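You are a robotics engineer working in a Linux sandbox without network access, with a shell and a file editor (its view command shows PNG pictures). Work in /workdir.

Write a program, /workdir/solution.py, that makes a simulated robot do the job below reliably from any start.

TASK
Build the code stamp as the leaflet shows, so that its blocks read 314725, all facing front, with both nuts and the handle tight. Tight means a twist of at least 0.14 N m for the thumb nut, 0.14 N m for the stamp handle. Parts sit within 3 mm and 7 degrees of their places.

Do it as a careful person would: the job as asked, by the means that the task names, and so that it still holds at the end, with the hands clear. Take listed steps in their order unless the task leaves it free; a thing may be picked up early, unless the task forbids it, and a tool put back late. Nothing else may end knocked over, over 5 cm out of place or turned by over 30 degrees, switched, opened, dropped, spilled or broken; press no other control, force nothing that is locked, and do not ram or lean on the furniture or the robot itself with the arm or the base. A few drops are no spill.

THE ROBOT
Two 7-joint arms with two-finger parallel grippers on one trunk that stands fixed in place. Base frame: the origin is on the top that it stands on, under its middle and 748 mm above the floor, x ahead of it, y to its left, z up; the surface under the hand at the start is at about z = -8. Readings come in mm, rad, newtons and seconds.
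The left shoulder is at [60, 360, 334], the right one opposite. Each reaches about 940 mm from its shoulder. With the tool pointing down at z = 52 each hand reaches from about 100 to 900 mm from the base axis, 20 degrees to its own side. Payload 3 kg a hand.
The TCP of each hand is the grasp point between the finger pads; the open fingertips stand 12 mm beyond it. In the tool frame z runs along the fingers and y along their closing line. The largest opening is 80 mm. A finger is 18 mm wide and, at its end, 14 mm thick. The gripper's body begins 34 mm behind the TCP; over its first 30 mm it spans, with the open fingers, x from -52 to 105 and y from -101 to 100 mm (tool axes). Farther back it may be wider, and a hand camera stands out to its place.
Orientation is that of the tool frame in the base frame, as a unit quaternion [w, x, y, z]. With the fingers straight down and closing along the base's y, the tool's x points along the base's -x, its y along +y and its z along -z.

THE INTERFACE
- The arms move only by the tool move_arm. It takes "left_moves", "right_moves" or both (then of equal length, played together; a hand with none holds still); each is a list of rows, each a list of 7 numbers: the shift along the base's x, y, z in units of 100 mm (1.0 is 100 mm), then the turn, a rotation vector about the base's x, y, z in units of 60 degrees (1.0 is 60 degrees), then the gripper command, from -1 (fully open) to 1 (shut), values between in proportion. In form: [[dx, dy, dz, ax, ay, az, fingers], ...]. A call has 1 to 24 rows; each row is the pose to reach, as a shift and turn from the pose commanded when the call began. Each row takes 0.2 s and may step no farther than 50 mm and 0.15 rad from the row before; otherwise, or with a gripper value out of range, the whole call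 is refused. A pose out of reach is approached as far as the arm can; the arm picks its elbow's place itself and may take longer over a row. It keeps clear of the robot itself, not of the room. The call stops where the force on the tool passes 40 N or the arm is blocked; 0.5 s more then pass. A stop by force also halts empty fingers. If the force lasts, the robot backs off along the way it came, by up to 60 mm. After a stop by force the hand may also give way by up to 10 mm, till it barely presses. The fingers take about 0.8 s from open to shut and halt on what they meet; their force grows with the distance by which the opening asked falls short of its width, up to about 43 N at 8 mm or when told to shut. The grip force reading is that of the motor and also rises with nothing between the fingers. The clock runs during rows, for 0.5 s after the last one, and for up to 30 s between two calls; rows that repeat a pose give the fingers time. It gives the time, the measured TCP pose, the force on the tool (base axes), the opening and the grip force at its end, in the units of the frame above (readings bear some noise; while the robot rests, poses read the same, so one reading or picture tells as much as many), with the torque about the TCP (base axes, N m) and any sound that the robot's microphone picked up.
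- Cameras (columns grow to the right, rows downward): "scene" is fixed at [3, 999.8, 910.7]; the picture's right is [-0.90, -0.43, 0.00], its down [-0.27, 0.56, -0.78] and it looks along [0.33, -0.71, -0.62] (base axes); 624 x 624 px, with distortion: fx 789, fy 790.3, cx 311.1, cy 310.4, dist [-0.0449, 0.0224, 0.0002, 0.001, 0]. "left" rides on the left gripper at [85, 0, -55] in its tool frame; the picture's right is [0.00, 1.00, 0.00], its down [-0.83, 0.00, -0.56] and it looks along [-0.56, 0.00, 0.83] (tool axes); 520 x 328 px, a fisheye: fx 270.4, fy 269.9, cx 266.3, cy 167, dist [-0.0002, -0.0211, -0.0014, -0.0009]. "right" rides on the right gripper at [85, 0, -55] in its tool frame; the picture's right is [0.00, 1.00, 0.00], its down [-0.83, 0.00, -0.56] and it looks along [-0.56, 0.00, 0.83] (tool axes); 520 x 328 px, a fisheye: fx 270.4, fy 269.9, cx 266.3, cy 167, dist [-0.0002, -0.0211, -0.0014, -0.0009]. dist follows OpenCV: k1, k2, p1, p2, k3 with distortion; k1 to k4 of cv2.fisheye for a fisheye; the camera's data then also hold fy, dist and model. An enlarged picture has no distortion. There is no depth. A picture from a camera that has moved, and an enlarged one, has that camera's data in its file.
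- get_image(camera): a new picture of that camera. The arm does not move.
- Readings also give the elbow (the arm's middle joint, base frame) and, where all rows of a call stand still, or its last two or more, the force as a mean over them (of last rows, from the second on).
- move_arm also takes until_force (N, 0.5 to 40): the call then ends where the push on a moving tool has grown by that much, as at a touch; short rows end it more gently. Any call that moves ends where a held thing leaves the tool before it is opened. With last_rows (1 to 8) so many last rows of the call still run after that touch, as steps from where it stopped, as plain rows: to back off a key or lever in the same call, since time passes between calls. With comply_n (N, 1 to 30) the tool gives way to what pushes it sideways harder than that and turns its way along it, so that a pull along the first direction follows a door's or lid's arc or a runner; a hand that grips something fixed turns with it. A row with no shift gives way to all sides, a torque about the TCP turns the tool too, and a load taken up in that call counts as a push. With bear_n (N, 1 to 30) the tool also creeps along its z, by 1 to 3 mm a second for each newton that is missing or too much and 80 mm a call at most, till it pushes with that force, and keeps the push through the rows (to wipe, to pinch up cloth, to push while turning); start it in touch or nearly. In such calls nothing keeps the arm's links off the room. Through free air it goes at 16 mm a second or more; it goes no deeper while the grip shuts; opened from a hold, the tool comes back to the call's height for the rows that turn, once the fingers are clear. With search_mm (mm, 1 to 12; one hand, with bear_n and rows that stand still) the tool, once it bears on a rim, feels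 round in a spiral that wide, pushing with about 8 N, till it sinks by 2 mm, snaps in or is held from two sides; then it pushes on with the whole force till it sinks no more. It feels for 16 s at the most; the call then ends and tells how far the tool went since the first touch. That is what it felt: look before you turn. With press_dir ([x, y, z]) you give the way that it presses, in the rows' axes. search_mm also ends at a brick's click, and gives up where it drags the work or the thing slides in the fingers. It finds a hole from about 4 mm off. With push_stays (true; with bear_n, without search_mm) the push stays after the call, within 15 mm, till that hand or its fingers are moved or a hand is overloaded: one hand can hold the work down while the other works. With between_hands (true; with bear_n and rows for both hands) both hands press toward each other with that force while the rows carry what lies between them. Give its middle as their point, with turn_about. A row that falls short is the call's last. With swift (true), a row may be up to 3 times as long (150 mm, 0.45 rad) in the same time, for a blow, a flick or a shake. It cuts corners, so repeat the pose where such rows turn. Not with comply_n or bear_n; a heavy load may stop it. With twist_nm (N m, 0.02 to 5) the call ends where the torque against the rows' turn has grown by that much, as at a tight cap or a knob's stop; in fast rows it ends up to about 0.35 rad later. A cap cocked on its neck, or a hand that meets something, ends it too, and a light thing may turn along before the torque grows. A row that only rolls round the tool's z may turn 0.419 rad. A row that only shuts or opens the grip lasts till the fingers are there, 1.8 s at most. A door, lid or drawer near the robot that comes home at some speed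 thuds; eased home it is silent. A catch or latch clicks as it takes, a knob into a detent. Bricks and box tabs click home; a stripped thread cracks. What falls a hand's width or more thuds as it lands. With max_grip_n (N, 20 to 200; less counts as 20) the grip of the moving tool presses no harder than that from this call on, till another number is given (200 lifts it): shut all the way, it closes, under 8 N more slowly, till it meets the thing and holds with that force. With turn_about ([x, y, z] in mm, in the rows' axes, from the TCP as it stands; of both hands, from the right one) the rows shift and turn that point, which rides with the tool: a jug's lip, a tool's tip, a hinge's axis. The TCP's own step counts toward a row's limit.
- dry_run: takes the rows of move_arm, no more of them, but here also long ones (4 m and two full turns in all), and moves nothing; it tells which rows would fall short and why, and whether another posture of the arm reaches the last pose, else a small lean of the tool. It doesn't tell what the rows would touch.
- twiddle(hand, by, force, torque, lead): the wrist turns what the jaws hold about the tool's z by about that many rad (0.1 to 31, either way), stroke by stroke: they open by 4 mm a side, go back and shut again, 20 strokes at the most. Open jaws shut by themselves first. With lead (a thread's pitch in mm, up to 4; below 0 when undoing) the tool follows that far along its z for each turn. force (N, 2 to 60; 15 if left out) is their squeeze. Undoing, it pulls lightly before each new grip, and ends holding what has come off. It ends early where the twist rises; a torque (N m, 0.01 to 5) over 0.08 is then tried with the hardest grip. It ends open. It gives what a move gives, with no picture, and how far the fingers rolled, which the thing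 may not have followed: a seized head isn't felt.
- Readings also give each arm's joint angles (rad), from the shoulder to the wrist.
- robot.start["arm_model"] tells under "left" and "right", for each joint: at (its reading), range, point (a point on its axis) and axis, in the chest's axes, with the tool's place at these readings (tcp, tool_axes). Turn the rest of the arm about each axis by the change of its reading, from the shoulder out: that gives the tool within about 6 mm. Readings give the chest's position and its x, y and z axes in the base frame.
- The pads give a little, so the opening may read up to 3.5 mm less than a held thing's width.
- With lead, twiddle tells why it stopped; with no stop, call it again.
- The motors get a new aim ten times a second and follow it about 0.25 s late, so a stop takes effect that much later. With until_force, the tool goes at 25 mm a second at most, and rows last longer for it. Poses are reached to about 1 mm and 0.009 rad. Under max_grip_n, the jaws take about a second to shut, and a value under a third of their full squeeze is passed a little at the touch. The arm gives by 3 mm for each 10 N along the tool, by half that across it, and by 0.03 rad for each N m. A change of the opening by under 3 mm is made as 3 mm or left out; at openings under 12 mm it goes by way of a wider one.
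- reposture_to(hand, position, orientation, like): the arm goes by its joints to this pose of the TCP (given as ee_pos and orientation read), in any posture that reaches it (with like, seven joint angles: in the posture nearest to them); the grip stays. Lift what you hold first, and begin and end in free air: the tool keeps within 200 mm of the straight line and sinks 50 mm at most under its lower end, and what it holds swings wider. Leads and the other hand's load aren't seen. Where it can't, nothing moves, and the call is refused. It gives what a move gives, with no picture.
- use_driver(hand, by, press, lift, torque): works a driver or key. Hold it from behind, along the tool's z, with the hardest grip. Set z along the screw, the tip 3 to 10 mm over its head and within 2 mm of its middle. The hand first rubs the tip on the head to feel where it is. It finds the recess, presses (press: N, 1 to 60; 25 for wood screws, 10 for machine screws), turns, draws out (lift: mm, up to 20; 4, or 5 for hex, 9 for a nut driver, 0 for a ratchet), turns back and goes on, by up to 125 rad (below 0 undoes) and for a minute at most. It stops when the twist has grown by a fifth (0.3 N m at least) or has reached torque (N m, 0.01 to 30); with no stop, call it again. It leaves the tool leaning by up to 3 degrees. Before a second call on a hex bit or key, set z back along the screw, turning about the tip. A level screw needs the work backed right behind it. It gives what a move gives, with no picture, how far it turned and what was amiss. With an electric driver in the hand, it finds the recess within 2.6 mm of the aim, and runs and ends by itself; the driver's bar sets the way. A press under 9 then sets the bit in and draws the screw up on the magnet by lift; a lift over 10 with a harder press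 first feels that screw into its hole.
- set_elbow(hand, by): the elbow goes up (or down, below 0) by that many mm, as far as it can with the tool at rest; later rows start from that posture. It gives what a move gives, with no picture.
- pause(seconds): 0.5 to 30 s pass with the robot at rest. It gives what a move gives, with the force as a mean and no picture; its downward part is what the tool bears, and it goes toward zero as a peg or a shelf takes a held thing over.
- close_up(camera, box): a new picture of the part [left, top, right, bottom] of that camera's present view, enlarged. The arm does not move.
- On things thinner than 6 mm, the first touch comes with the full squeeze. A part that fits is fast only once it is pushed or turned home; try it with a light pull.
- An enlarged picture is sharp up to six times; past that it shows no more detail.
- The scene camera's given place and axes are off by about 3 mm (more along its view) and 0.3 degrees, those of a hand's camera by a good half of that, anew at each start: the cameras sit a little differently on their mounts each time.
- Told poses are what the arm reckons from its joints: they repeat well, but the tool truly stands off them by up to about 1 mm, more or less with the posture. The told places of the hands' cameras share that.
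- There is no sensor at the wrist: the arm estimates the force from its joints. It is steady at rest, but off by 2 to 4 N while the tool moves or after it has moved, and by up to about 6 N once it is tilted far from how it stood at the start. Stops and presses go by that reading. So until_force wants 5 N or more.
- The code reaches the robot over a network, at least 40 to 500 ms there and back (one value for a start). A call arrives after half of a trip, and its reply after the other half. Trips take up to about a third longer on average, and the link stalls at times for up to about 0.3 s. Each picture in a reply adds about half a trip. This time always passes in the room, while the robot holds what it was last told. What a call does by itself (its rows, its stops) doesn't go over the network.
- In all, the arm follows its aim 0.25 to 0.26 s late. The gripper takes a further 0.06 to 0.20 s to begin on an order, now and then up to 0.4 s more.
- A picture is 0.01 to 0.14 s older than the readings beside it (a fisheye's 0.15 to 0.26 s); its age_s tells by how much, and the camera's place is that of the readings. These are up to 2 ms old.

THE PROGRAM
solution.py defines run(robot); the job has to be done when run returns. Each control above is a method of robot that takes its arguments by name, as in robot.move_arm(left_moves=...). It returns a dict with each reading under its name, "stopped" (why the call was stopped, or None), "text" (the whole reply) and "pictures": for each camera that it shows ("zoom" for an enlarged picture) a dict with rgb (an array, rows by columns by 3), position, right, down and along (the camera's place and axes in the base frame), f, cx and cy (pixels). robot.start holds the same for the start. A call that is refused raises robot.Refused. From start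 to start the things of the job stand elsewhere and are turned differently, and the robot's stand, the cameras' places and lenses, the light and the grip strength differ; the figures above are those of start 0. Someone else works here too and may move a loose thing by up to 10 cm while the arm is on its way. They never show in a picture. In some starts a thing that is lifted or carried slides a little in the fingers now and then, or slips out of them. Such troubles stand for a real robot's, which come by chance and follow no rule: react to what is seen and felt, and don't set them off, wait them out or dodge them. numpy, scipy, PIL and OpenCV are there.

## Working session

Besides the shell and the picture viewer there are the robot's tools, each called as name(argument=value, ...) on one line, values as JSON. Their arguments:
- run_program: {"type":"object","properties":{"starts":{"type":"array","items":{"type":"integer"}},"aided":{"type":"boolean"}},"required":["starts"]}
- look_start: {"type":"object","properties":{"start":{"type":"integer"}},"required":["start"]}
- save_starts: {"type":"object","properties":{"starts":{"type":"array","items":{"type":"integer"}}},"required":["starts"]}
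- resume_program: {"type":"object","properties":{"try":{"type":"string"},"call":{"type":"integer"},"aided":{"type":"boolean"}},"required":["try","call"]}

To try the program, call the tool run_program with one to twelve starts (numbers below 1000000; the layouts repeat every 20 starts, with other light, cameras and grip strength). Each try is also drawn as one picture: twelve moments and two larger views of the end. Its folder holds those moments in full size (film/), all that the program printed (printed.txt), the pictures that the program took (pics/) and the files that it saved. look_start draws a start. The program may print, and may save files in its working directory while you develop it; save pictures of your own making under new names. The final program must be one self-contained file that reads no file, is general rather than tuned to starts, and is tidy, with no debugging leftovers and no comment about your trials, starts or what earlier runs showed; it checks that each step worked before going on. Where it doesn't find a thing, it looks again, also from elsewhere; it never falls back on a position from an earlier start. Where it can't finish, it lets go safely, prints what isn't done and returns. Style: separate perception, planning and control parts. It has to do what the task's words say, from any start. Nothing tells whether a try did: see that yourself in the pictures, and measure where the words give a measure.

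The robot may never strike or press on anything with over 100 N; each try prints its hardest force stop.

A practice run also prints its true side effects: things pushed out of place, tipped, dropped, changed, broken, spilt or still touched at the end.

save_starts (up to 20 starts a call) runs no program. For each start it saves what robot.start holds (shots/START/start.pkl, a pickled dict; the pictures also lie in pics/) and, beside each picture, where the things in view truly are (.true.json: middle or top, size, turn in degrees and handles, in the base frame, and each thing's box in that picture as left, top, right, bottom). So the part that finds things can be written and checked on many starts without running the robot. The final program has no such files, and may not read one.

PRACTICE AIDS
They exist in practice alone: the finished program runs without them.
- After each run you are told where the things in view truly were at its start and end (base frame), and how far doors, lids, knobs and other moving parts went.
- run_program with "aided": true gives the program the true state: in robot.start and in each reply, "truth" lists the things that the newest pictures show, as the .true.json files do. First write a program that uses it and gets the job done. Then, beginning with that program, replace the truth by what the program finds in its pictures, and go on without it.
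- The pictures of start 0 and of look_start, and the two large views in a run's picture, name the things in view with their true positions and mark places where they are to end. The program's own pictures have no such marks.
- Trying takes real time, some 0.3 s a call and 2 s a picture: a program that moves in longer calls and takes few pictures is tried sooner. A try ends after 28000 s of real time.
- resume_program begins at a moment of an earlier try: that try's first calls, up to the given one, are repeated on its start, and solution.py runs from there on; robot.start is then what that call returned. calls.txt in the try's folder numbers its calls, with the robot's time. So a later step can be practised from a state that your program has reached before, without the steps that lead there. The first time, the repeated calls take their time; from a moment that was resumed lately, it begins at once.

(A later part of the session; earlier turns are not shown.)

run_program(starts=[172,173,174,175,176,177,178,179,180,181,182,183])

```text
start 172: the program ran to its end; ended at 1576 s after 657 calls; force stops 0; side effects: none; picture: runs/051_start172/film.png
truly, at the start (base frame, mm): number one block middle [278.0, 160.0, 26.0], turned -85.0 degrees; number two block middle [204.0, 204.0, 26.0], turned -85.0 degrees; number three block middle [288.0, 61.0, 26.0], turned -85.0 degrees; number four block middle [213.0, 104.0, 26.0], turned -85.0 degrees; number five block middle [274.0, 210.0, 26.0], turned -85.0 degrees; number seven block middle [218.0, 54.0, 26.0], turned -85.0 degrees; back plate middle [353.0, -315.0, 29.0], turned -85.0 degrees; thumb nut middle [257.0, -253.0, 17.0], turned -85.0 degrees; thumb nut middle [270.0, -318.0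, 17.0], turned 121.0 degrees; stamp handle middle [270.0, -388.0, 45.0], turned -85.0 degrees; leaflet middle [574.0, -41.0, 130.0], turned -84.0 degrees; number zero block middle [283.0, 111.0, 26.0], turned -85.0 degrees; number six block middle [209.0, 154.0, 26.0], turned -85.0 degrees; stamp frame middle [282.0, -90.0, 38.0], turned -85.0 degrees; stamp kit board middle [312.0, -87.0, 12.0], turned -85.0 degrees
truly, at the end (base frame, mm): number one block middle [280.0, -60.0, 28.0], turned -85.0 degrees; number two block middle [285.0, -120.0, 28.0], turned -85.0 degrees; number three block middle [278.0, -40.0, 28.0], turned -85.0 degrees; number four block middle [281.0, -79.0, 28.0], turned -85.0 degrees; number five block middle [287.0, -140.0, 28.0], turned -85.0 degrees; number seven block middle [283.0, -99.0, 28.0], turned -85.0 degrees; back plate middle [282.0, -91.0, 53.0], turned -85.0 degrees; thumb nut middle [288.0, -164.0, 59.0], turned 64.0 degrees; thumb nut middle [275.0, -16.0, 59.0], turned 106.0 degrees; stamp handle middle [282.0, -91.0, 87.0], turned -53.0 degrees
The stamp is built and reads 314725.

start 173: the program ran to its end; ended at 1293 s after 634 calls; force stops 0; side effects: none; picture: runs/051_start173/film.png
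truly, at the start (base frame, mm): number one block middle [358.0, 308.0, 18.0], turned -98.0 degrees; number two block middle [295.0, 367.0, 18.0], turned -98.0 degrees; number three block middle [345.0, 209.0, 18.0], turned -98.0 degrees; number four block middle [282.0, 268.0, 18.0], turned -98.0 degrees; number five block middle [365.0, 358.0, 18.0], turned -98.0 degrees; number seven block middle [276.0, 218.0, 18.0], turned -98.0 degrees; back plate middle [325.0, -172.0, 22.0], turned -98.0 degrees; thumb nut middle [245.0, -90.0, 10.0], turned -98.0 degrees; thumb nut middle [237.0, -150.0, 10.0], turned -98.0 degrees; stamp handle middle [227.0, -224.0, 38.0], turned -98.0 degrees; leaflet middle [603.0, 24.0, 123.0], turned -98.0 degrees; red t-shirt middle [458.0, 556.0, 27.0], its own corners (two of the hem, then the upper outer ends) [[392.0, 571.0, -4.0], [451.0, 556.0, -4.0], [480.0, 462.0, -3.0], [410.0, 625.0, -5.0]], the middle of its top edge [556.0, 519.0, -4.0], 19% lying open; returns basket middle [465.0, 546.0, 23.0], turned -98.0 degrees; stamp kit board middle [335.0, 59.0, 4.0], turned -98.0 degrees; stamp frame middle [306.0, 63.0, 31.0], turned -98.0 degrees; number zero block middle [352.0, 259.0, 18.0], turned -98.0 degrees
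truly, at the end (base frame, mm): number one block middle [309.0, 93.0, 20.0], turned -98.0 degrees; number two block middle [302.0, 33.0, 20.0], turned -98.0 degrees; number three block middle [312.0, 113.0, 20.0], turned -98.0 degrees; number four block middle [306.0, 73.0, 20.0], turned -98.0 degrees; number five block middle [299.0, 13.0, 20.0], turned -98.0 degrees; number seven block middle [304.0, 53.0, 20.0], turned -98.0 degrees; back plate middle [305.0, 63.0, 46.0], turned -98.0 degrees; thumb nut middle [316.0, 136.0, 52.0], turned -66.0 degrees; thumb nut middle [295.0, -11.0, 51.0], turned 25.0 degrees; stamp handle middle [305.0, 63.0, 80.0], turned -83.0 degrees
The stamp is built and reads 314725.

start 174: the program ran to its end; ended at 1300 s after 620 calls; force stops 0; side effects: none; picture: runs/051_start174/film.png
truly, at the start (base frame, mm): number one block middle [305.0, 212.0, 24.0], turned -84.0 degrees; number two block middle [230.0, 253.0, 24.0], turned -84.0 degrees; number three block middle [316.0, 112.0, 24.0], turned -84.0 degrees; number four block middle [241.0, 154.0, 24.0], turned -84.0 degrees; number five block middle [299.0, 261.0, 24.0], turned -84.0 degrees; number seven block middle [246.0, 104.0, 24.0], turned -84.0 degrees; back plate middle [388.0, -262.0, 27.0], turned -84.0 degrees; thumb nut middle [291.0, -203.0, 15.0], turned -84.0 degrees; thumb nut middle [298.0, -262.0, 15.0], turned -84.0 degrees; stamp handle middle [306.0, -337.0, 43.0], turned -84.0 degrees; leaflet middle [611.0, -6.0, 129.0], turned -84.0 degrees; stamp frame middle [313.0, -39.0, 36.0], turned -84.0 degrees; stamp kit board middle [343.0, -36.0, 10.0], turned -84.0 degrees; number zero block middle [310.0, 162.0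, 24.0], turned -84.0 degrees; red t-shirt middle [342.0, 476.0, 33.0], its own corners (two of the hem, then the upper outer ends) [[274.0, 475.0, 1.0], [335.0, 475.0, 2.0], [386.0, 390.0, 3.0], [278.0, 531.0, 1.0]], the middle of its top edge [446.0, 464.0, 2.0], 19% lying open; returns basket middle [351.0, 468.0, 28.0], turned -84.0 degrees
truly, at the end (base frame, mm): number one block middle [309.0, -9.0, 26.0], turned -83.0 degrees; number two block middle [316.0, -69.0, 26.0], turned -84.0 degrees; number three block middle [307.0, 11.0, 26.0], turned -84.0 degrees; number four block middle [312.0, -29.0, 26.0], turned -83.0 degrees; number five block middle [318.0, -89.0, 26.0], turned -84.0 degrees; number seven block middle [314.0, -49.0, 26.0], turned -84.0 degrees; back plate middle [313.0, -39.0, 51.0], turned -84.0 degrees; thumb nut middle [321.0, -112.0, 57.0], turned 37.0 degrees; thumb nut middle [305.0, 35.0, 58.0], turned 160.0 degrees; stamp handle middle [313.0, -39.0, 85.0], turned -73.0 degrees
The stamp is built and reads 314725.

start 175: the program ran to its end; ended at 1390 s after 714 calls; force stops 0; side effects: none; picture: runs/051_start175/film.png
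truly, at the start (base frame, mm): number one block middle [385.0, 321.0, 23.0], turned -101.0 degrees; number two block middle [326.0, 383.0, 23.0], turned -101.0 degrees; number three block middle [367.0, 223.0, 23.0], turned -101.0 degrees; number four block middle [307.0, 285.0, 23.0], turned -101.0 degrees; number five block middle [395.0, 370.0, 23.0], turned -101.0 degrees; number seven block middle [298.0, 236.0, 23.0], turned -101.0 degrees; back plate middle [325.0, -156.0, 26.0], turned -101.0 degrees; thumb nut middle [249.0, -70.0, 14.0], turned -101.0 degrees; thumb nut middle [238.0, -129.0, 14.0], turned -101.0 degrees; stamp handle middle [281.0, -205.0, 23.0], turned -11.0 degrees; leaflet middle [613.0, 23.0, 127.0], turned -101.0 degrees; stamp kit board middle [348.0, 74.0, 9.0], turned -101.0 degrees; stamp frame middle [319.0, 79.0, 35.0], turned -101.0 degrees; red t-shirt middle [499.0, 562.0, 31.0], its own corners (two of the hem, then the upper outer ends) [[434.0, 581.0, 0.0], [493.0, 563.0, 0.0], [516.0, 467.0, 2.0], [455.0, 634.0, 0.0]], the middle of its top edge [595.0, 520.0, 0.0], 19% lying open; returns basket middle [506.0, 552.0, 27.0], turned -101.0 degrees; number zero block middle [376.0, 272.0, 23.0], turned -101.0 degrees
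truly, at the end (base frame, mm): number one block middle [324.0, 108.0, 25.0], turned -101.0 degrees; number two block middle [312.0, 49.0, 25.0], turned -101.0 degrees; number three block middle [328.0, 128.0, 25.0], turned -101.0 degrees; number four block middle [320.0, 88.0, 25.0], turned -101.0 degrees; number five block middle [309.0, 31.0, 25.0], turned -101.0 degrees; number seven block middle [316.0, 69.0, 25.0], turned -101.0 degrees; back plate middle [319.0, 79.0, 50.0], turned -101.0 degrees; thumb nut middle [333.0, 152.0, 57.0], turned -53.0 degrees; thumb nut middle [304.0, 6.0, 56.0], turned 20.0 degrees; stamp handle middle [319.0, 78.0, 84.0], turned -61.0 degrees
The stamp is built and reads 314725.

start 176: the program ran to its end; ended at 1671 s after 728 calls; force stops 0; side effects: none; picture: runs/051_start176/film.png
truly, at the start (base frame, mm): number one block middle [386.0, 228.0, 21.0], turned -101.0 degrees; number two block middle [327.0, 290.0, 21.0], turned -101.0 degrees; number three block middle [368.0, 129.0, 21.0], turned -101.0 degrees; number four block middle [308.0, 191.0, 21.0], turned -101.0 degrees; number five block middle [395.0, 277.0, 21.0], turned -101.0 degrees; number seven block middle [316.0, 124.0, 21.0], turned 147.0 degrees; back plate middle [328.0, -250.0, 24.0], turned -101.0 degrees; thumb nut middle [252.0, -164.0, 12.0], turned -101.0 degrees; thumb nut middle [241.0, -223.0, 12.0], turned -101.0 degrees; stamp handle middle [227.0, -297.0, 40.0], turned -101.0 degrees; leaflet middle [615.0, -69.0, 125.0], turned -101.0 degrees; number zero block middle [377.0, 179.0, 21.0], turned -101.0 degrees; number six block middle [317.0, 241.0, 21.0], turned -101.0 degrees; red t-shirt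 middle [499.0, 470.0, 29.0], its own corners (two of the hem, then the upper outer ends) [[434.0, 488.0, -2.0], [492.0, 471.0, -2.0], [516.0, 375.0, 0.0], [454.0, 541.0, -2.0]], the middle of its top edge [595.0, 428.0, -2.0], 19% lying open; returns basket middle [506.0, 460.0, 25.0], turned -101.0 degrees
truly, at the end (base frame, mm): number one block middle [326.0, 15.0, 23.0], turned -101.0 degrees; number two block middle [315.0, -44.0, 23.0], turned -101.0 degrees; number three block middle [330.0, 35.0, 23.0], turned -101.0 degrees; number four block middle [322.0, -5.0, 23.0], turned -101.0 degrees; number five block middle [311.0, -64.0, 23.0], turned -101.0 degrees; number seven block middle [319.0, -24.0, 23.0], turned -101.0 degrees; back plate middle [321.0, -15.0, 48.0], turned -101.0 degrees; thumb nut middle [335.0, 59.0, 54.0], turned 133.0 degrees; thumb nut middle [307.0, -87.0, 54.0], turned 11.0 degrees; stamp handle middle [321.0, -15.0, 82.0], turned -80.0 degrees
Trying to install the back plate: the left arm was stopped: stopped in row 14 (left hand): the held thing left the tool; the commanded pose is now the measured one
Trying to install the right thumb nut: it isn't between the fingers
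The stamp is built and reads 314725.

start 177: the program ran to its end; ended at 1839 s after 889 calls; force stops 0; side effects: none; picture: runs/051_start177/film.png
truly, at the start (base frame, mm): number one block middle [304.0, 256.0, 27.0], turned -83.0 degrees; number two block middle [228.0, 298.0, 27.0], turned -83.0 degrees; number three block middle [316.0, 157.0, 27.0], turned -83.0 degrees; number four block middle [240.0, 198.0, 27.0], turned -83.0 degrees; number five block middle [298.0, 306.0, 27.0], turned -83.0 degrees; number seven block middle [246.0, 149.0, 27.0], turned -83.0 degrees; back plate middle [391.0, -217.0, 30.0], turned -83.0 degrees; thumb nut middle [293.0, -158.0, 18.0], turned -83.0 degrees; thumb nut middle [306.0, -201.0, 18.0], turned -175.0 degrees; stamp handle middle [310.0, -292.0, 46.0], turned -83.0 degrees; leaflet middle [611.0, 42.0, 131.0], turned -83.0 degrees; number zero block middle [310.0, 207.0, 27.0], turned -83.0 degrees; stamp frame middle [314.0, 6.0, 39.0], turned -83.0 degrees; stamp kit board middle [344.0, 9.0, 13.0], turned -83.0 degrees; red t-shirt middle [339.0, 521.0, 35.0], its own corners (two of the hem, then the upper outer ends) [[271.0, 519.0, 4.0], [332.0, 520.0, 4.0], [383.0, 435.0, 6.0], [275.0, 576.0, 4.0]], the middle of its top edge [443.0, 510.0, 4.0], 19% lying open; number six block middle [234.0, 248.0, 27.0], turned -83.0 degrees
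truly, at the end (base frame, mm): number one block middle [310.0, 36.0, 29.0], turned -83.0 degrees; number two block middle [317.0, -23.0, 28.0], turned -83.0 degrees; number three block middle [308.0, 56.0, 29.0], turned -83.0 degrees; number four block middle [313.0, 16.0, 29.0], turned -83.0 degrees; number five block middle [319.0, -44.0, 28.0], turned -84.0 degrees; number seven block middle [315.0, -3.0, 29.0], turned -84.0 degrees; back plate middle [314.0, 6.0, 54.0], turned -83.0 degrees; thumb nut middle [305.0, 80.0, 60.0], turned 170.0 degrees; thumb nut middle [322.0, -67.0, 60.0], turned -89.0 degrees; stamp handle middle [314.0, 6.0, 88.0], turned -59.0 degrees
Trying to install the block 3: the right arm was stopped: stopped in row 5 (right hand): the held thing left the tool; the commanded pose is now the measured one
Trying to install the block 3: it isn't between the fingers
Trying to install the back plate: the left arm was stopped: stopped in row 9 (left hand): the held thing left the tool; the commanded pose is now the measured one
Trying to install the right thumb nut: the left arm was stopped: stopped in row 1 (left hand): the held thing left the tool; the commanded pose is now the measured one
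The stamp is built and reads 314725.

start 178: the program ran to its end; ended at 1577 s after 775 calls; force stops 0; side effects: none; picture: runs/051_start178/film.png
truly, at the start (base frame, mm): number one block middle [345.0, 334.0, 19.0], turned -104.0 degrees; number two block middle [289.0, 399.0, 19.0], turned -104.0 degrees; number three block middle [321.0, 237.0, 19.0], turned -104.0 degrees; number four block middle [265.0, 302.0, 19.0], turned -104.0 degrees; number five block middle [357.0, 382.0, 19.0], turned -104.0 degrees; number seven block middle [253.0, 254.0, 19.0], turned -104.0 degrees; back plate middle [260.0, -139.0, 23.0], turned -104.0 degrees; thumb nut middle [189.0, -50.0, 11.0], turned -104.0 degrees; thumb nut middle [175.0, -108.0, 11.0], turned -104.0 degrees; stamp handle middle [157.0, -181.0, 39.0], turned -104.0 degrees; leaflet middle [547.0, 2.0, 124.0], turned -103.0 degrees; red t-shirt middle [472.0, 569.0, 28.0], its own corners (two of the hem, then the upper outer ends) [[407.0, 591.0, -3.0], [465.0, 570.0, -3.0], [483.0, 473.0, -2.0], [431.0, 643.0, -4.0]], the middle of its top edge [565.0, 521.0, -3.0], 19% lying open; returns basket middle [478.0, 559.0, 24.0], turned -104.0 degrees; number zero block middle [333.0, 285.0, 19.0], turned -104.0 degrees; number six block middle [277.0, 351.0, 19.0], turned -104.0 degrees; stamp kit board middle [295.0, 89.0, 5.0], turned -104.0 degrees
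truly, at the end (base frame, mm): number one block middle [273.0, 125.0, 21.0], turned -104.0 degrees; number two block middle [259.0, 67.0, 21.0], turned -104.0 degrees; number three block middle [278.0, 144.0, 21.0], turned -104.0 degrees; number four block middle [269.0, 105.0, 21.0], turned -104.0 degrees; number five block middle [254.0, 47.0, 21.0], turned -104.0 degrees; number seven block middle [263.0, 86.0, 21.0], turned -104.0 degrees; back plate middle [267.0, 96.0, 47.0], turned -104.0 degrees; thumb nut middle [284.0, 167.0, 53.0], turned -142.0 degrees; thumb nut middle [248.0, 24.0, 53.0], turned 59.0 degrees; stamp handle middle [267.0, 95.0, 81.0], turned -159.0 degrees
Trying to install the block 3: the right arm was stopped: stopped in row 8 (right hand): the held thing left the tool; the commanded pose is now the measured one
Trying to install the right thumb nut: the left arm was stopped: stopped in row 11 (left hand): the held thing left the tool; the commanded pose is now the measured one
The stamp is built and reads 314725.

start 179: the program ran to its end; ended at 1240 s after 635 calls; force stops 0; side effects: none; picture: runs/051_start179/film.png
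truly, at the start (base frame, mm): number one block middle [377.0, 167.0, 23.0], turned -98.0 degrees; number two block middle [315.0, 226.0, 23.0], turned -98.0 degrees; number three block middle [363.0, 68.0, 23.0], turned -98.0 degrees; number four block middle [301.0, 127.0, 23.0], turned -98.0 degrees; number five block middle [384.0, 217.0, 23.0], turned -98.0 degrees; number seven block middle [294.0, 78.0, 23.0], turned -98.0 degrees; back plate middle [340.0, -312.0, 27.0], turned -98.0 degrees; thumb nut middle [260.0, -230.0, 15.0], turned -98.0 degrees; thumb nut middle [266.0, -311.0, 15.0], turned -95.0 degrees; stamp handle middle [241.0, -364.0, 43.0], turned -98.0 degrees; leaflet middle [619.0, -120.0, 128.0], turned -98.0 degrees; red t-shirt middle [479.0, 414.0, 32.0], its own corners (two of the hem, then the upper outer ends) [[413.0, 430.0, 1.0], [473.0, 415.0, 1.0], [500.0, 320.0, 2.0], [432.0, 483.0, 0.0]], the middle of its top edge [577.0, 376.0, 1.0], 19% lying open; returns basket middle [487.0, 404.0, 28.0], turned -98.0 degrees; number zero block middle [370.0, 118.0, 23.0], turned -98.0 degrees; number six block middle [308.0, 177.0, 23.0], turned -98.0 degrees; stamp kit board middle [352.0, -82.0, 9.0], turned -98.0 degrees
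truly, at the end (base frame, mm): number one block middle [326.0, -48.0, 25.0], turned -98.0 degrees; number five block middle [315.0, -126.0, 25.0], turned -98.0 degrees; back plate middle [322.0, -77.0, 51.0], turned -99.0 degrees; thumb nut middle [312.0, -151.0, 57.0], turned 10.0 degrees; thumb nut middle [333.0, -4.0, 57.0], turned 164.0 degrees; stamp handle middle [322.0, -77.0, 85.0], turned -59.0 degrees
The stamp is built and reads 314725.

start 180: the program ran to its end; ended at 1313 s after 639 calls; force stops 0; side effects: none; picture: runs/051_start180/film.png
truly, at the start (base frame, mm): number one block middle [394.0, 313.0, 20.0], turned -101.0 degrees; number two block middle [336.0, 376.0, 20.0], turned -101.0 degrees; number three block middle [374.0, 215.0, 20.0], turned -101.0 degrees; number four block middle [316.0, 278.0, 20.0], turned -101.0 degrees; number five block middle [404.0, 362.0, 20.0], turned -101.0 degrees; number seven block middle [306.0, 229.0, 20.0], turned -101.0 degrees; back plate middle [328.0, -164.0, 24.0], turned -101.0 degrees; thumb nut middle [254.0, -77.0, 12.0], turned -101.0 degrees; thumb nut middle [242.0, -136.0, 12.0], turned -101.0 degrees; stamp handle middle [227.0, -209.0, 40.0], turned -101.0 degrees; leaflet middle [619.0, 12.0, 125.0], turned -101.0 degrees; red t-shirt middle [511.0, 553.0, 29.0], its own corners (two of the hem, then the upper outer ends) [[446.0, 572.0, -2.0], [504.0, 554.0, -2.0], [526.0, 458.0, -1.0], [467.0, 625.0, -3.0]], the middle of its top edge [606.0, 509.0, -2.0], 19% lying open; returns basket middle [518.0, 543.0, 25.0], turned -101.0 degrees; number six block middle [326.0, 327.0, 20.0], turned -101.0 degrees; number zero block middle [384.0, 264.0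, 20.0], turned -101.0 degrees; stamp kit board middle [354.0, 66.0, 6.0], turned -101.0 degrees
truly, at the end (base frame, mm): number one block middle [331.0, 100.0, 22.0], turned -101.0 degrees; number two block middle [319.0, 42.0, 22.0], turned -102.0 degrees; number three block middle [335.0, 120.0, 22.0], turned -101.0 degrees; number four block middle [327.0, 81.0, 22.0], turned -102.0 degrees; number five block middle [314.0, 23.0, 22.0], turned -102.0 degrees; number seven block middle [322.0, 61.0, 22.0], turned -102.0 degrees; back plate middle [326.0, 72.0, 48.0], turned -102.0 degrees; thumb nut middle [340.0, 144.0, 54.0], turned -172.0 degrees; thumb nut middle [310.0, -1.0, 54.0], turned 62.0 degrees; stamp handle middle [326.0, 72.0, 82.0], turned -103.0 degrees
Trying to install the left thumb nut: it isn't between the fingers
The stamp is built and reads 314725.

start 181: the program ran to its end; ended at 1578 s after 669 calls; force stops 0; side effects: none; picture: runs/051_start181/film.png
truly, at the start (base frame, mm): number one block middle [402.0, 236.0, 28.0], turned -99.0 degrees; number two block middle [341.0, 297.0, 28.0], turned -99.0 degrees; number three block middle [385.0, 137.0, 28.0], turned -99.0 degrees; number four block middle [324.0, 198.0, 28.0], turned -99.0 degrees; number five block middle [410.0, 285.0, 28.0], turned -99.0 degrees; number seven block middle [316.0, 149.0, 28.0], turned -99.0 degrees; back plate middle [352.0, -242.0, 31.0], turned -99.0 degrees; thumb nut middle [275.0, -159.0, 19.0], turned -99.0 degrees; thumb nut middle [265.0, -218.0, 19.0], turned -99.0 degrees; stamp handle middle [301.0, -305.0, 28.0], turned 3.0 degrees; leaflet middle [636.0, -57.0, 132.0], turned -99.0 degrees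; red t-shirt middle [510.0, 480.0, 36.0], its own corners (two of the hem, then the upper outer ends) [[444.0, 497.0, 5.0], [503.0, 481.0, 5.0], [529.0, 385.0, 7.0], [464.0, 551.0, 5.0]], the middle of its top edge [607.0, 440.0, 5.0], 19% lying open; returns basket middle [517.0, 470.0, 32.0], turned -99.0 degrees; number zero block middle [393.0, 187.0, 28.0], turned -99.0 degrees; number six block middle [333.0, 248.0, 28.0], turned -99.0 degrees; stamp kit board middle [370.0, -12.0, 14.0], turned -99.0 degrees
truly, at the end (base frame, mm): number one block middle [345.0, 22.0, 30.0], turned -100.0 degrees; number two block middle [335.0, -36.0, 30.0], turned -99.0 degrees; number three block middle [349.0, 42.0, 30.0], turned -100.0 degrees; number four block middle [343.0, 3.0, 30.0], turned -100.0 degrees; number five block middle [332.0, -56.0, 30.0], turned -100.0 degrees; number seven block middle [339.0, -17.0, 30.0], turned -100.0 degrees; back plate middle [341.0, -7.0, 55.0], turned -100.0 degrees; thumb nut middle [328.0, -80.0, 61.0], turned 48.0 degrees; thumb nut middle [353.0, 66.0, 61.0], turned 179.0 degrees; stamp handle middle [341.0, -7.0, 89.0], turned 78.0 degrees
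Trying to install the left thumb nut: it isn't between the fingers
The stamp is built and reads 314725.

start 182: the program ran to its end; ended at 1584 s after 665 calls; force stops 0; side effects: none; picture: runs/051_start182/film.png
truly, at the start (base frame, mm): number one block middle [335.0, 179.0, 18.0], turned -92.0 degrees; number two block middle [268.0, 232.0, 18.0], turned -92.0 degrees; number three block middle [331.0, 79.0, 18.0], turned -92.0 degrees; number four block middle [263.0, 132.0, 18.0], turned -92.0 degrees; number five block middle [338.0, 229.0, 18.0], turned -92.0 degrees; number seven block middle [261.0, 82.0, 18.0], turned -92.0 degrees; back plate middle [345.0, -302.0, 22.0], turned -92.0 degrees; thumb nut middle [258.0, -228.0, 10.0], turned -92.0 degrees; thumb nut middle [269.0, -308.0, 10.0], turned 93.0 degrees; stamp handle middle [252.0, -363.0, 38.0], turned -92.0 degrees; leaflet middle [604.0, -83.0, 123.0], turned -92.0 degrees; number zero block middle [333.0, 129.0, 18.0], turned -92.0 degrees; red t-shirt middle [413.0, 434.0, 27.0], its own corners (two of the hem, then the upper outer ends) [[346.0, 444.0, -5.0], [406.0, 435.0, -4.0], [443.0, 343.0, -3.0], [359.0, 499.0, -5.0]], the middle of its top edge [514.0, 406.0, -4.0], 19% lying open; returns basket middle [421.0, 426.0, 23.0], turned -92.0 degrees; number six block middle [265.0, 182.0, 18.0], turned -92.0 degrees; stamp frame middle [305.0, -70.0, 31.0], turned -92.0 degrees
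truly, at the end (base frame, mm): number one block middle [306.0, -40.0, 20.0], turned -93.0 degrees; number two block middle [303.0, -100.0, 20.0], turned -93.0 degrees; number three block middle [307.0, -19.0, 20.0], turned -93.0 degrees; number four block middle [305.0, -60.0, 20.0], turned -92.0 degrees; number five block middle [302.0, -120.0, 20.0], turned -93.0 degrees; number seven block middle [304.0, -80.0, 20.0], turned -92.0 degrees; back plate middle [305.0, -70.0, 46.0], turned -93.0 degrees; thumb nut middle [301.0, -143.0, 51.0], turned -26.0 degrees; thumb nut middle [308.0, 4.0, 52.0], turned 111.0 degrees; stamp handle middle [305.0, -70.0, 80.0], turned -37.0 degrees
The stamp is built and reads 314725.

start 183: the program ran to its end; ended at 1609 s after 666 calls; force stops 0; side effects: none; picture: runs/051_start183/film.png
truly, at the start (base frame, mm): number one block middle [392.0, 309.0, 19.0], turned -101.0 degrees; number two block middle [333.0, 372.0, 19.0], turned -101.0 degrees; number three block middle [373.0, 211.0, 19.0], turned -101.0 degrees; number four block middle [314.0, 274.0, 19.0], turned -101.0 degrees; number five block middle [402.0, 358.0, 19.0], turned -101.0 degrees; number seven block middle [304.0, 225.0, 19.0], turned -101.0 degrees; back plate middle [329.0, -167.0, 22.0], turned -101.0 degrees; thumb nut middle [254.0, -81.0, 10.0], turned -101.0 degrees; thumb nut middle [243.0, -140.0, 10.0], turned -101.0 degrees; stamp handle middle [246.0, -223.0, 19.0], turned -101.0 degrees; leaflet middle [613.0, 11.0, 123.0], turned -101.0 degrees; red t-shirt middle [507.0, 550.0, 27.0], its own corners (two of the hem, then the upper outer ends) [[442.0, 570.0, -4.0], [501.0, 551.0, -4.0], [523.0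, 455.0, -2.0], [463.0, 622.0, -4.0]], the middle of its top edge [603.0, 507.0, -4.0], 19% lying open; returns basket middle [514.0, 540.0, 23.0], turned -101.0 degrees; number six block middle [324.0, 323.0, 19.0], turned -101.0 degrees; number zero block middle [383.0, 260.0, 19.0], turned -101.0 degrees; stamp kit board middle [354.0, 62.0, 5.0], turned -101.0 degrees
truly, at the end (base frame, mm): number one block middle [330.0, 98.0, 21.0], turned -102.0 degrees; number two block middle [319.0, 39.0, 21.0], turned -101.0 degrees; number three block middle [334.0, 117.0, 21.0], turned -101.0 degrees; number four block middle [327.0, 78.0, 21.0], turned -101.0 degrees; number five block middle [315.0, 20.0, 21.0], turned -101.0 degrees; number seven block middle [323.0, 59.0, 21.0], turned -102.0 degrees; back plate middle [324.0, 68.0, 46.0], turned -102.0 degrees; thumb nut middle [339.0, 141.0, 52.0], turned -130.0 degrees; thumb nut middle [310.0, -4.0, 52.0], turned 55.0 degrees; stamp handle middle [324.0, 68.0, 80.0], turned -60.0 degrees
The stamp is built and reads 314725.
```

```bash
cd /workdir; cmp solution.py runs/051_start179/solution.py && echo "solution.py is the file that was run"; ls runs/051_start179; ls runs/051_start179/pics | wc -l; ls runs/051_start179/pics | grep png | tr '\n' ' ' | cut -c1-1500; echo; tail -22 runs/051_start179/calls.txt | cut -c1-260; cat runs/051_start*/printed.txt | grep -c "Trying to"; grep -l "Trying to" runs/051_start*/printed.txt
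```

```text
solution.py is the file that was run
calls.txt
film
film.png
pics
printed.txt
solution.py
222
000_left.png 000_right.png 000_scene.png 011_zoom.png 017_zoom.png 021_zoom.png 026_zoom.png 031_zoom.png 044_zoom.png 061_zoom.png 065_zoom.png 070_zoom.png 075_zoom.png 089_zoom.png 095_zoom.png 101_zoom.png 106_zoom.png 110_zoom.png 118_zoom.png 126_zoom.png 131_zoom.png 138_zoom.png 143_zoom.png 148_zoom.png 152_zoom.png 160_zoom.png 168_zoom.png 172_zoom.png 179_zoom.png 184_zoom.png 193_zoom.png 198_zoom.png 205_zoom.png 213_zoom.png 217_zoom.png 224_zoom.png 229_zoom.png 234_zoom.png 238_zoom.png 245_zoom.png 253_zoom.png 257_zoom.png 264_zoom.png 269_zoom.png 278_zoom.png 282_zoom.png 289_zoom.png 297_zoom.png 301_zoom.png 308_zoom.png 313_zoom.png 317_zoom.png 321_zoom.png 329_zoom.png 336_zoom.png 340_zoom.png 347_zoom.png 352_zoom.png 365_zoom.png 369_zoom.png 373_zoom.png 380_zoom.png 388_zoom.png 392_zoom.png 399_zoom.png 405_zoom.png 409_zoom.png 413_zoom.png 420_zoom.png 428_zoom.png 432_zoom.png 446_zoom.png 450_zoom.png 454_zoom.png 458_zoom.png 461_zoom.png 464_zoom.png 474_zoom.png 478_zoom.png 482_zoom.png 489_zoom.png 497_zoom.png 501_zoom.png 506_zoom.png 510_zoom.png 514_zoom.png 517_zoom.png 520_zoom.png 526_zoom.png 539_zoom.png 546_zoom.png 559_zoom.png 566_zoom.png 576_zoom.png 583_zoom.png 593_zoom.png 599_zoom.png 603_zoom.png 607_zoom.png 615_zoom.png 619_zoom.png 626_zoom.png 630_zoom.png 644_zoom.png 648_zoom.png 651_zoom.png 655_zoom.png 658_zoom.png 669_zoom.png 673_zoom.png 685_zoom.png 

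614 1189.4 s pause
615 1189.5 s close_up
616 1190.0 s dry_run
617 1191.3 s move_arm
618 1192.4 s pause
619 1192.5 s close_up
620 1194.7 s move_arm
621 1221.6 s twiddle
622 1223.8 s move_arm
623 1225.0 s move_arm
624 1225.9 s move_arm
625 1227.0 s move_arm
626 1227.7 s move_arm
627 1228.5 s move_arm
628 1229.5 s move_arm
629 1230.8 s move_arm
630 1231.9 s pause
631 1232.0 s close_up
632 1234.2 s move_arm
633 1235.7 s move_arm
634 1236.0 s dry_run
635 1240.3 s move_arm
10
runs/051_start176/printed.txt
runs/051_start177/printed.txt
runs/051_start178/printed.txt
runs/051_start180/printed.txt
runs/051_start181/printed.txt
```

View /workdir/runs/051_start179/film.png

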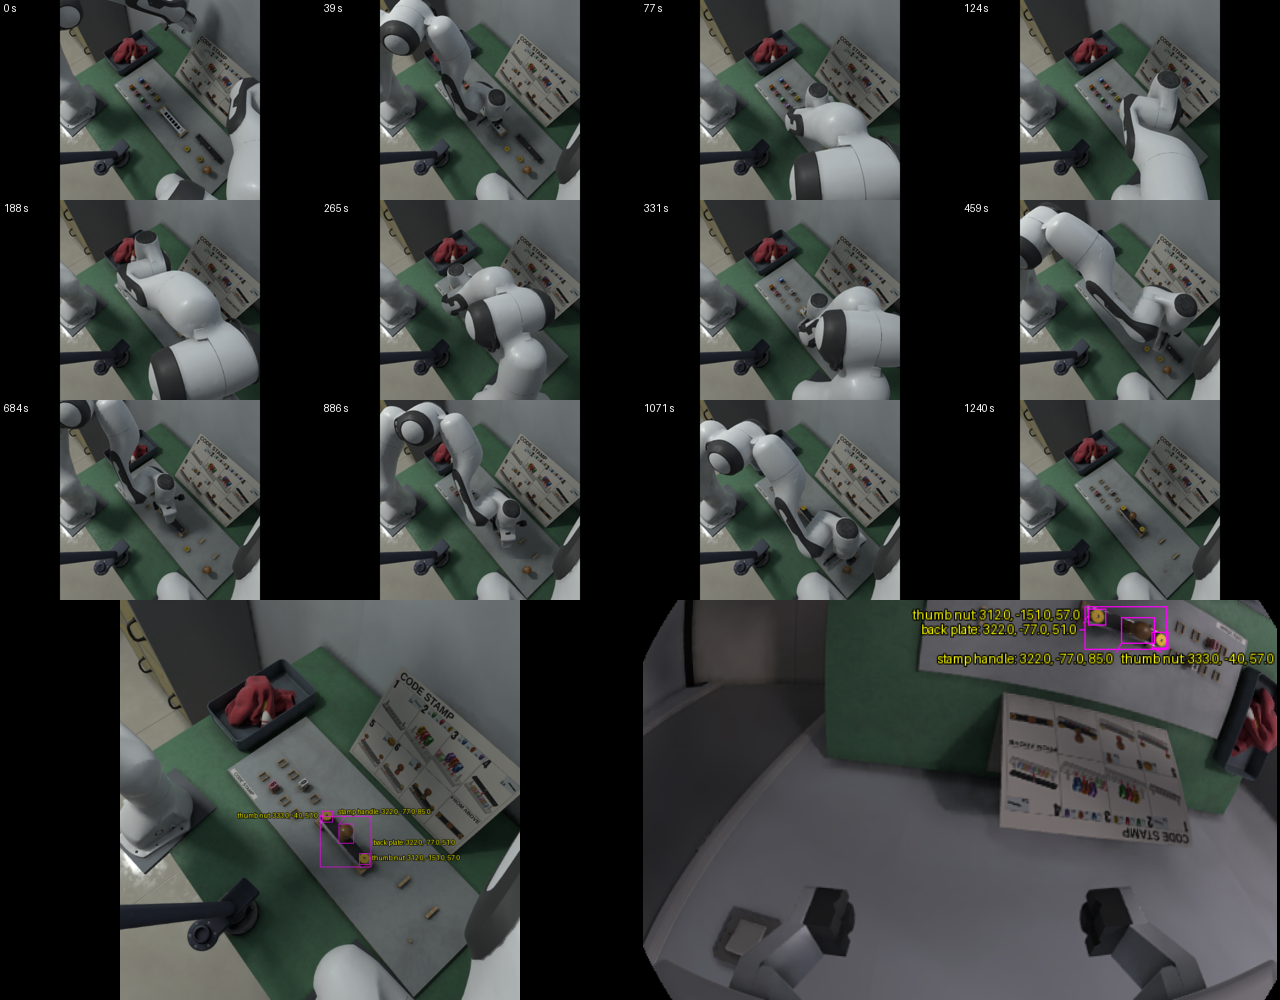

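```bash
cd /workdir && python3 -c "
import cv2,numpy as np
im=[cv2.resize(cv2.imread(f'runs/051_start179/pics/{n}_zoom.png'),(480,480)) for n in (352,388,399)]
cv2.imwrite('/tmp/row179.png',np.hstack(im))"
```

```text
(no output)
```

View /tmp/row179.png

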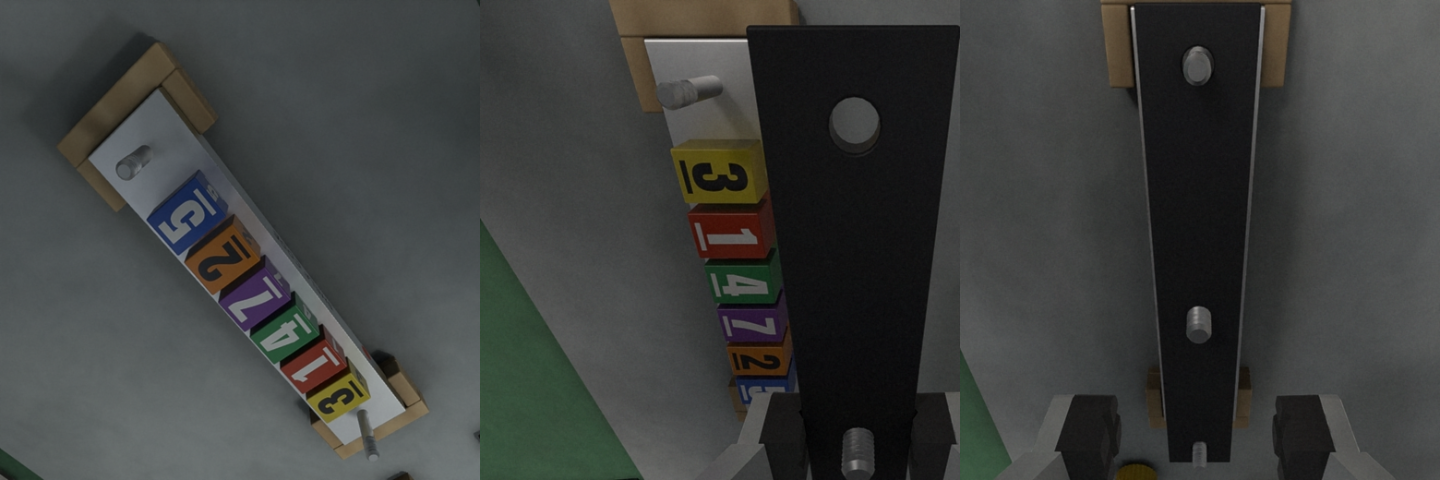

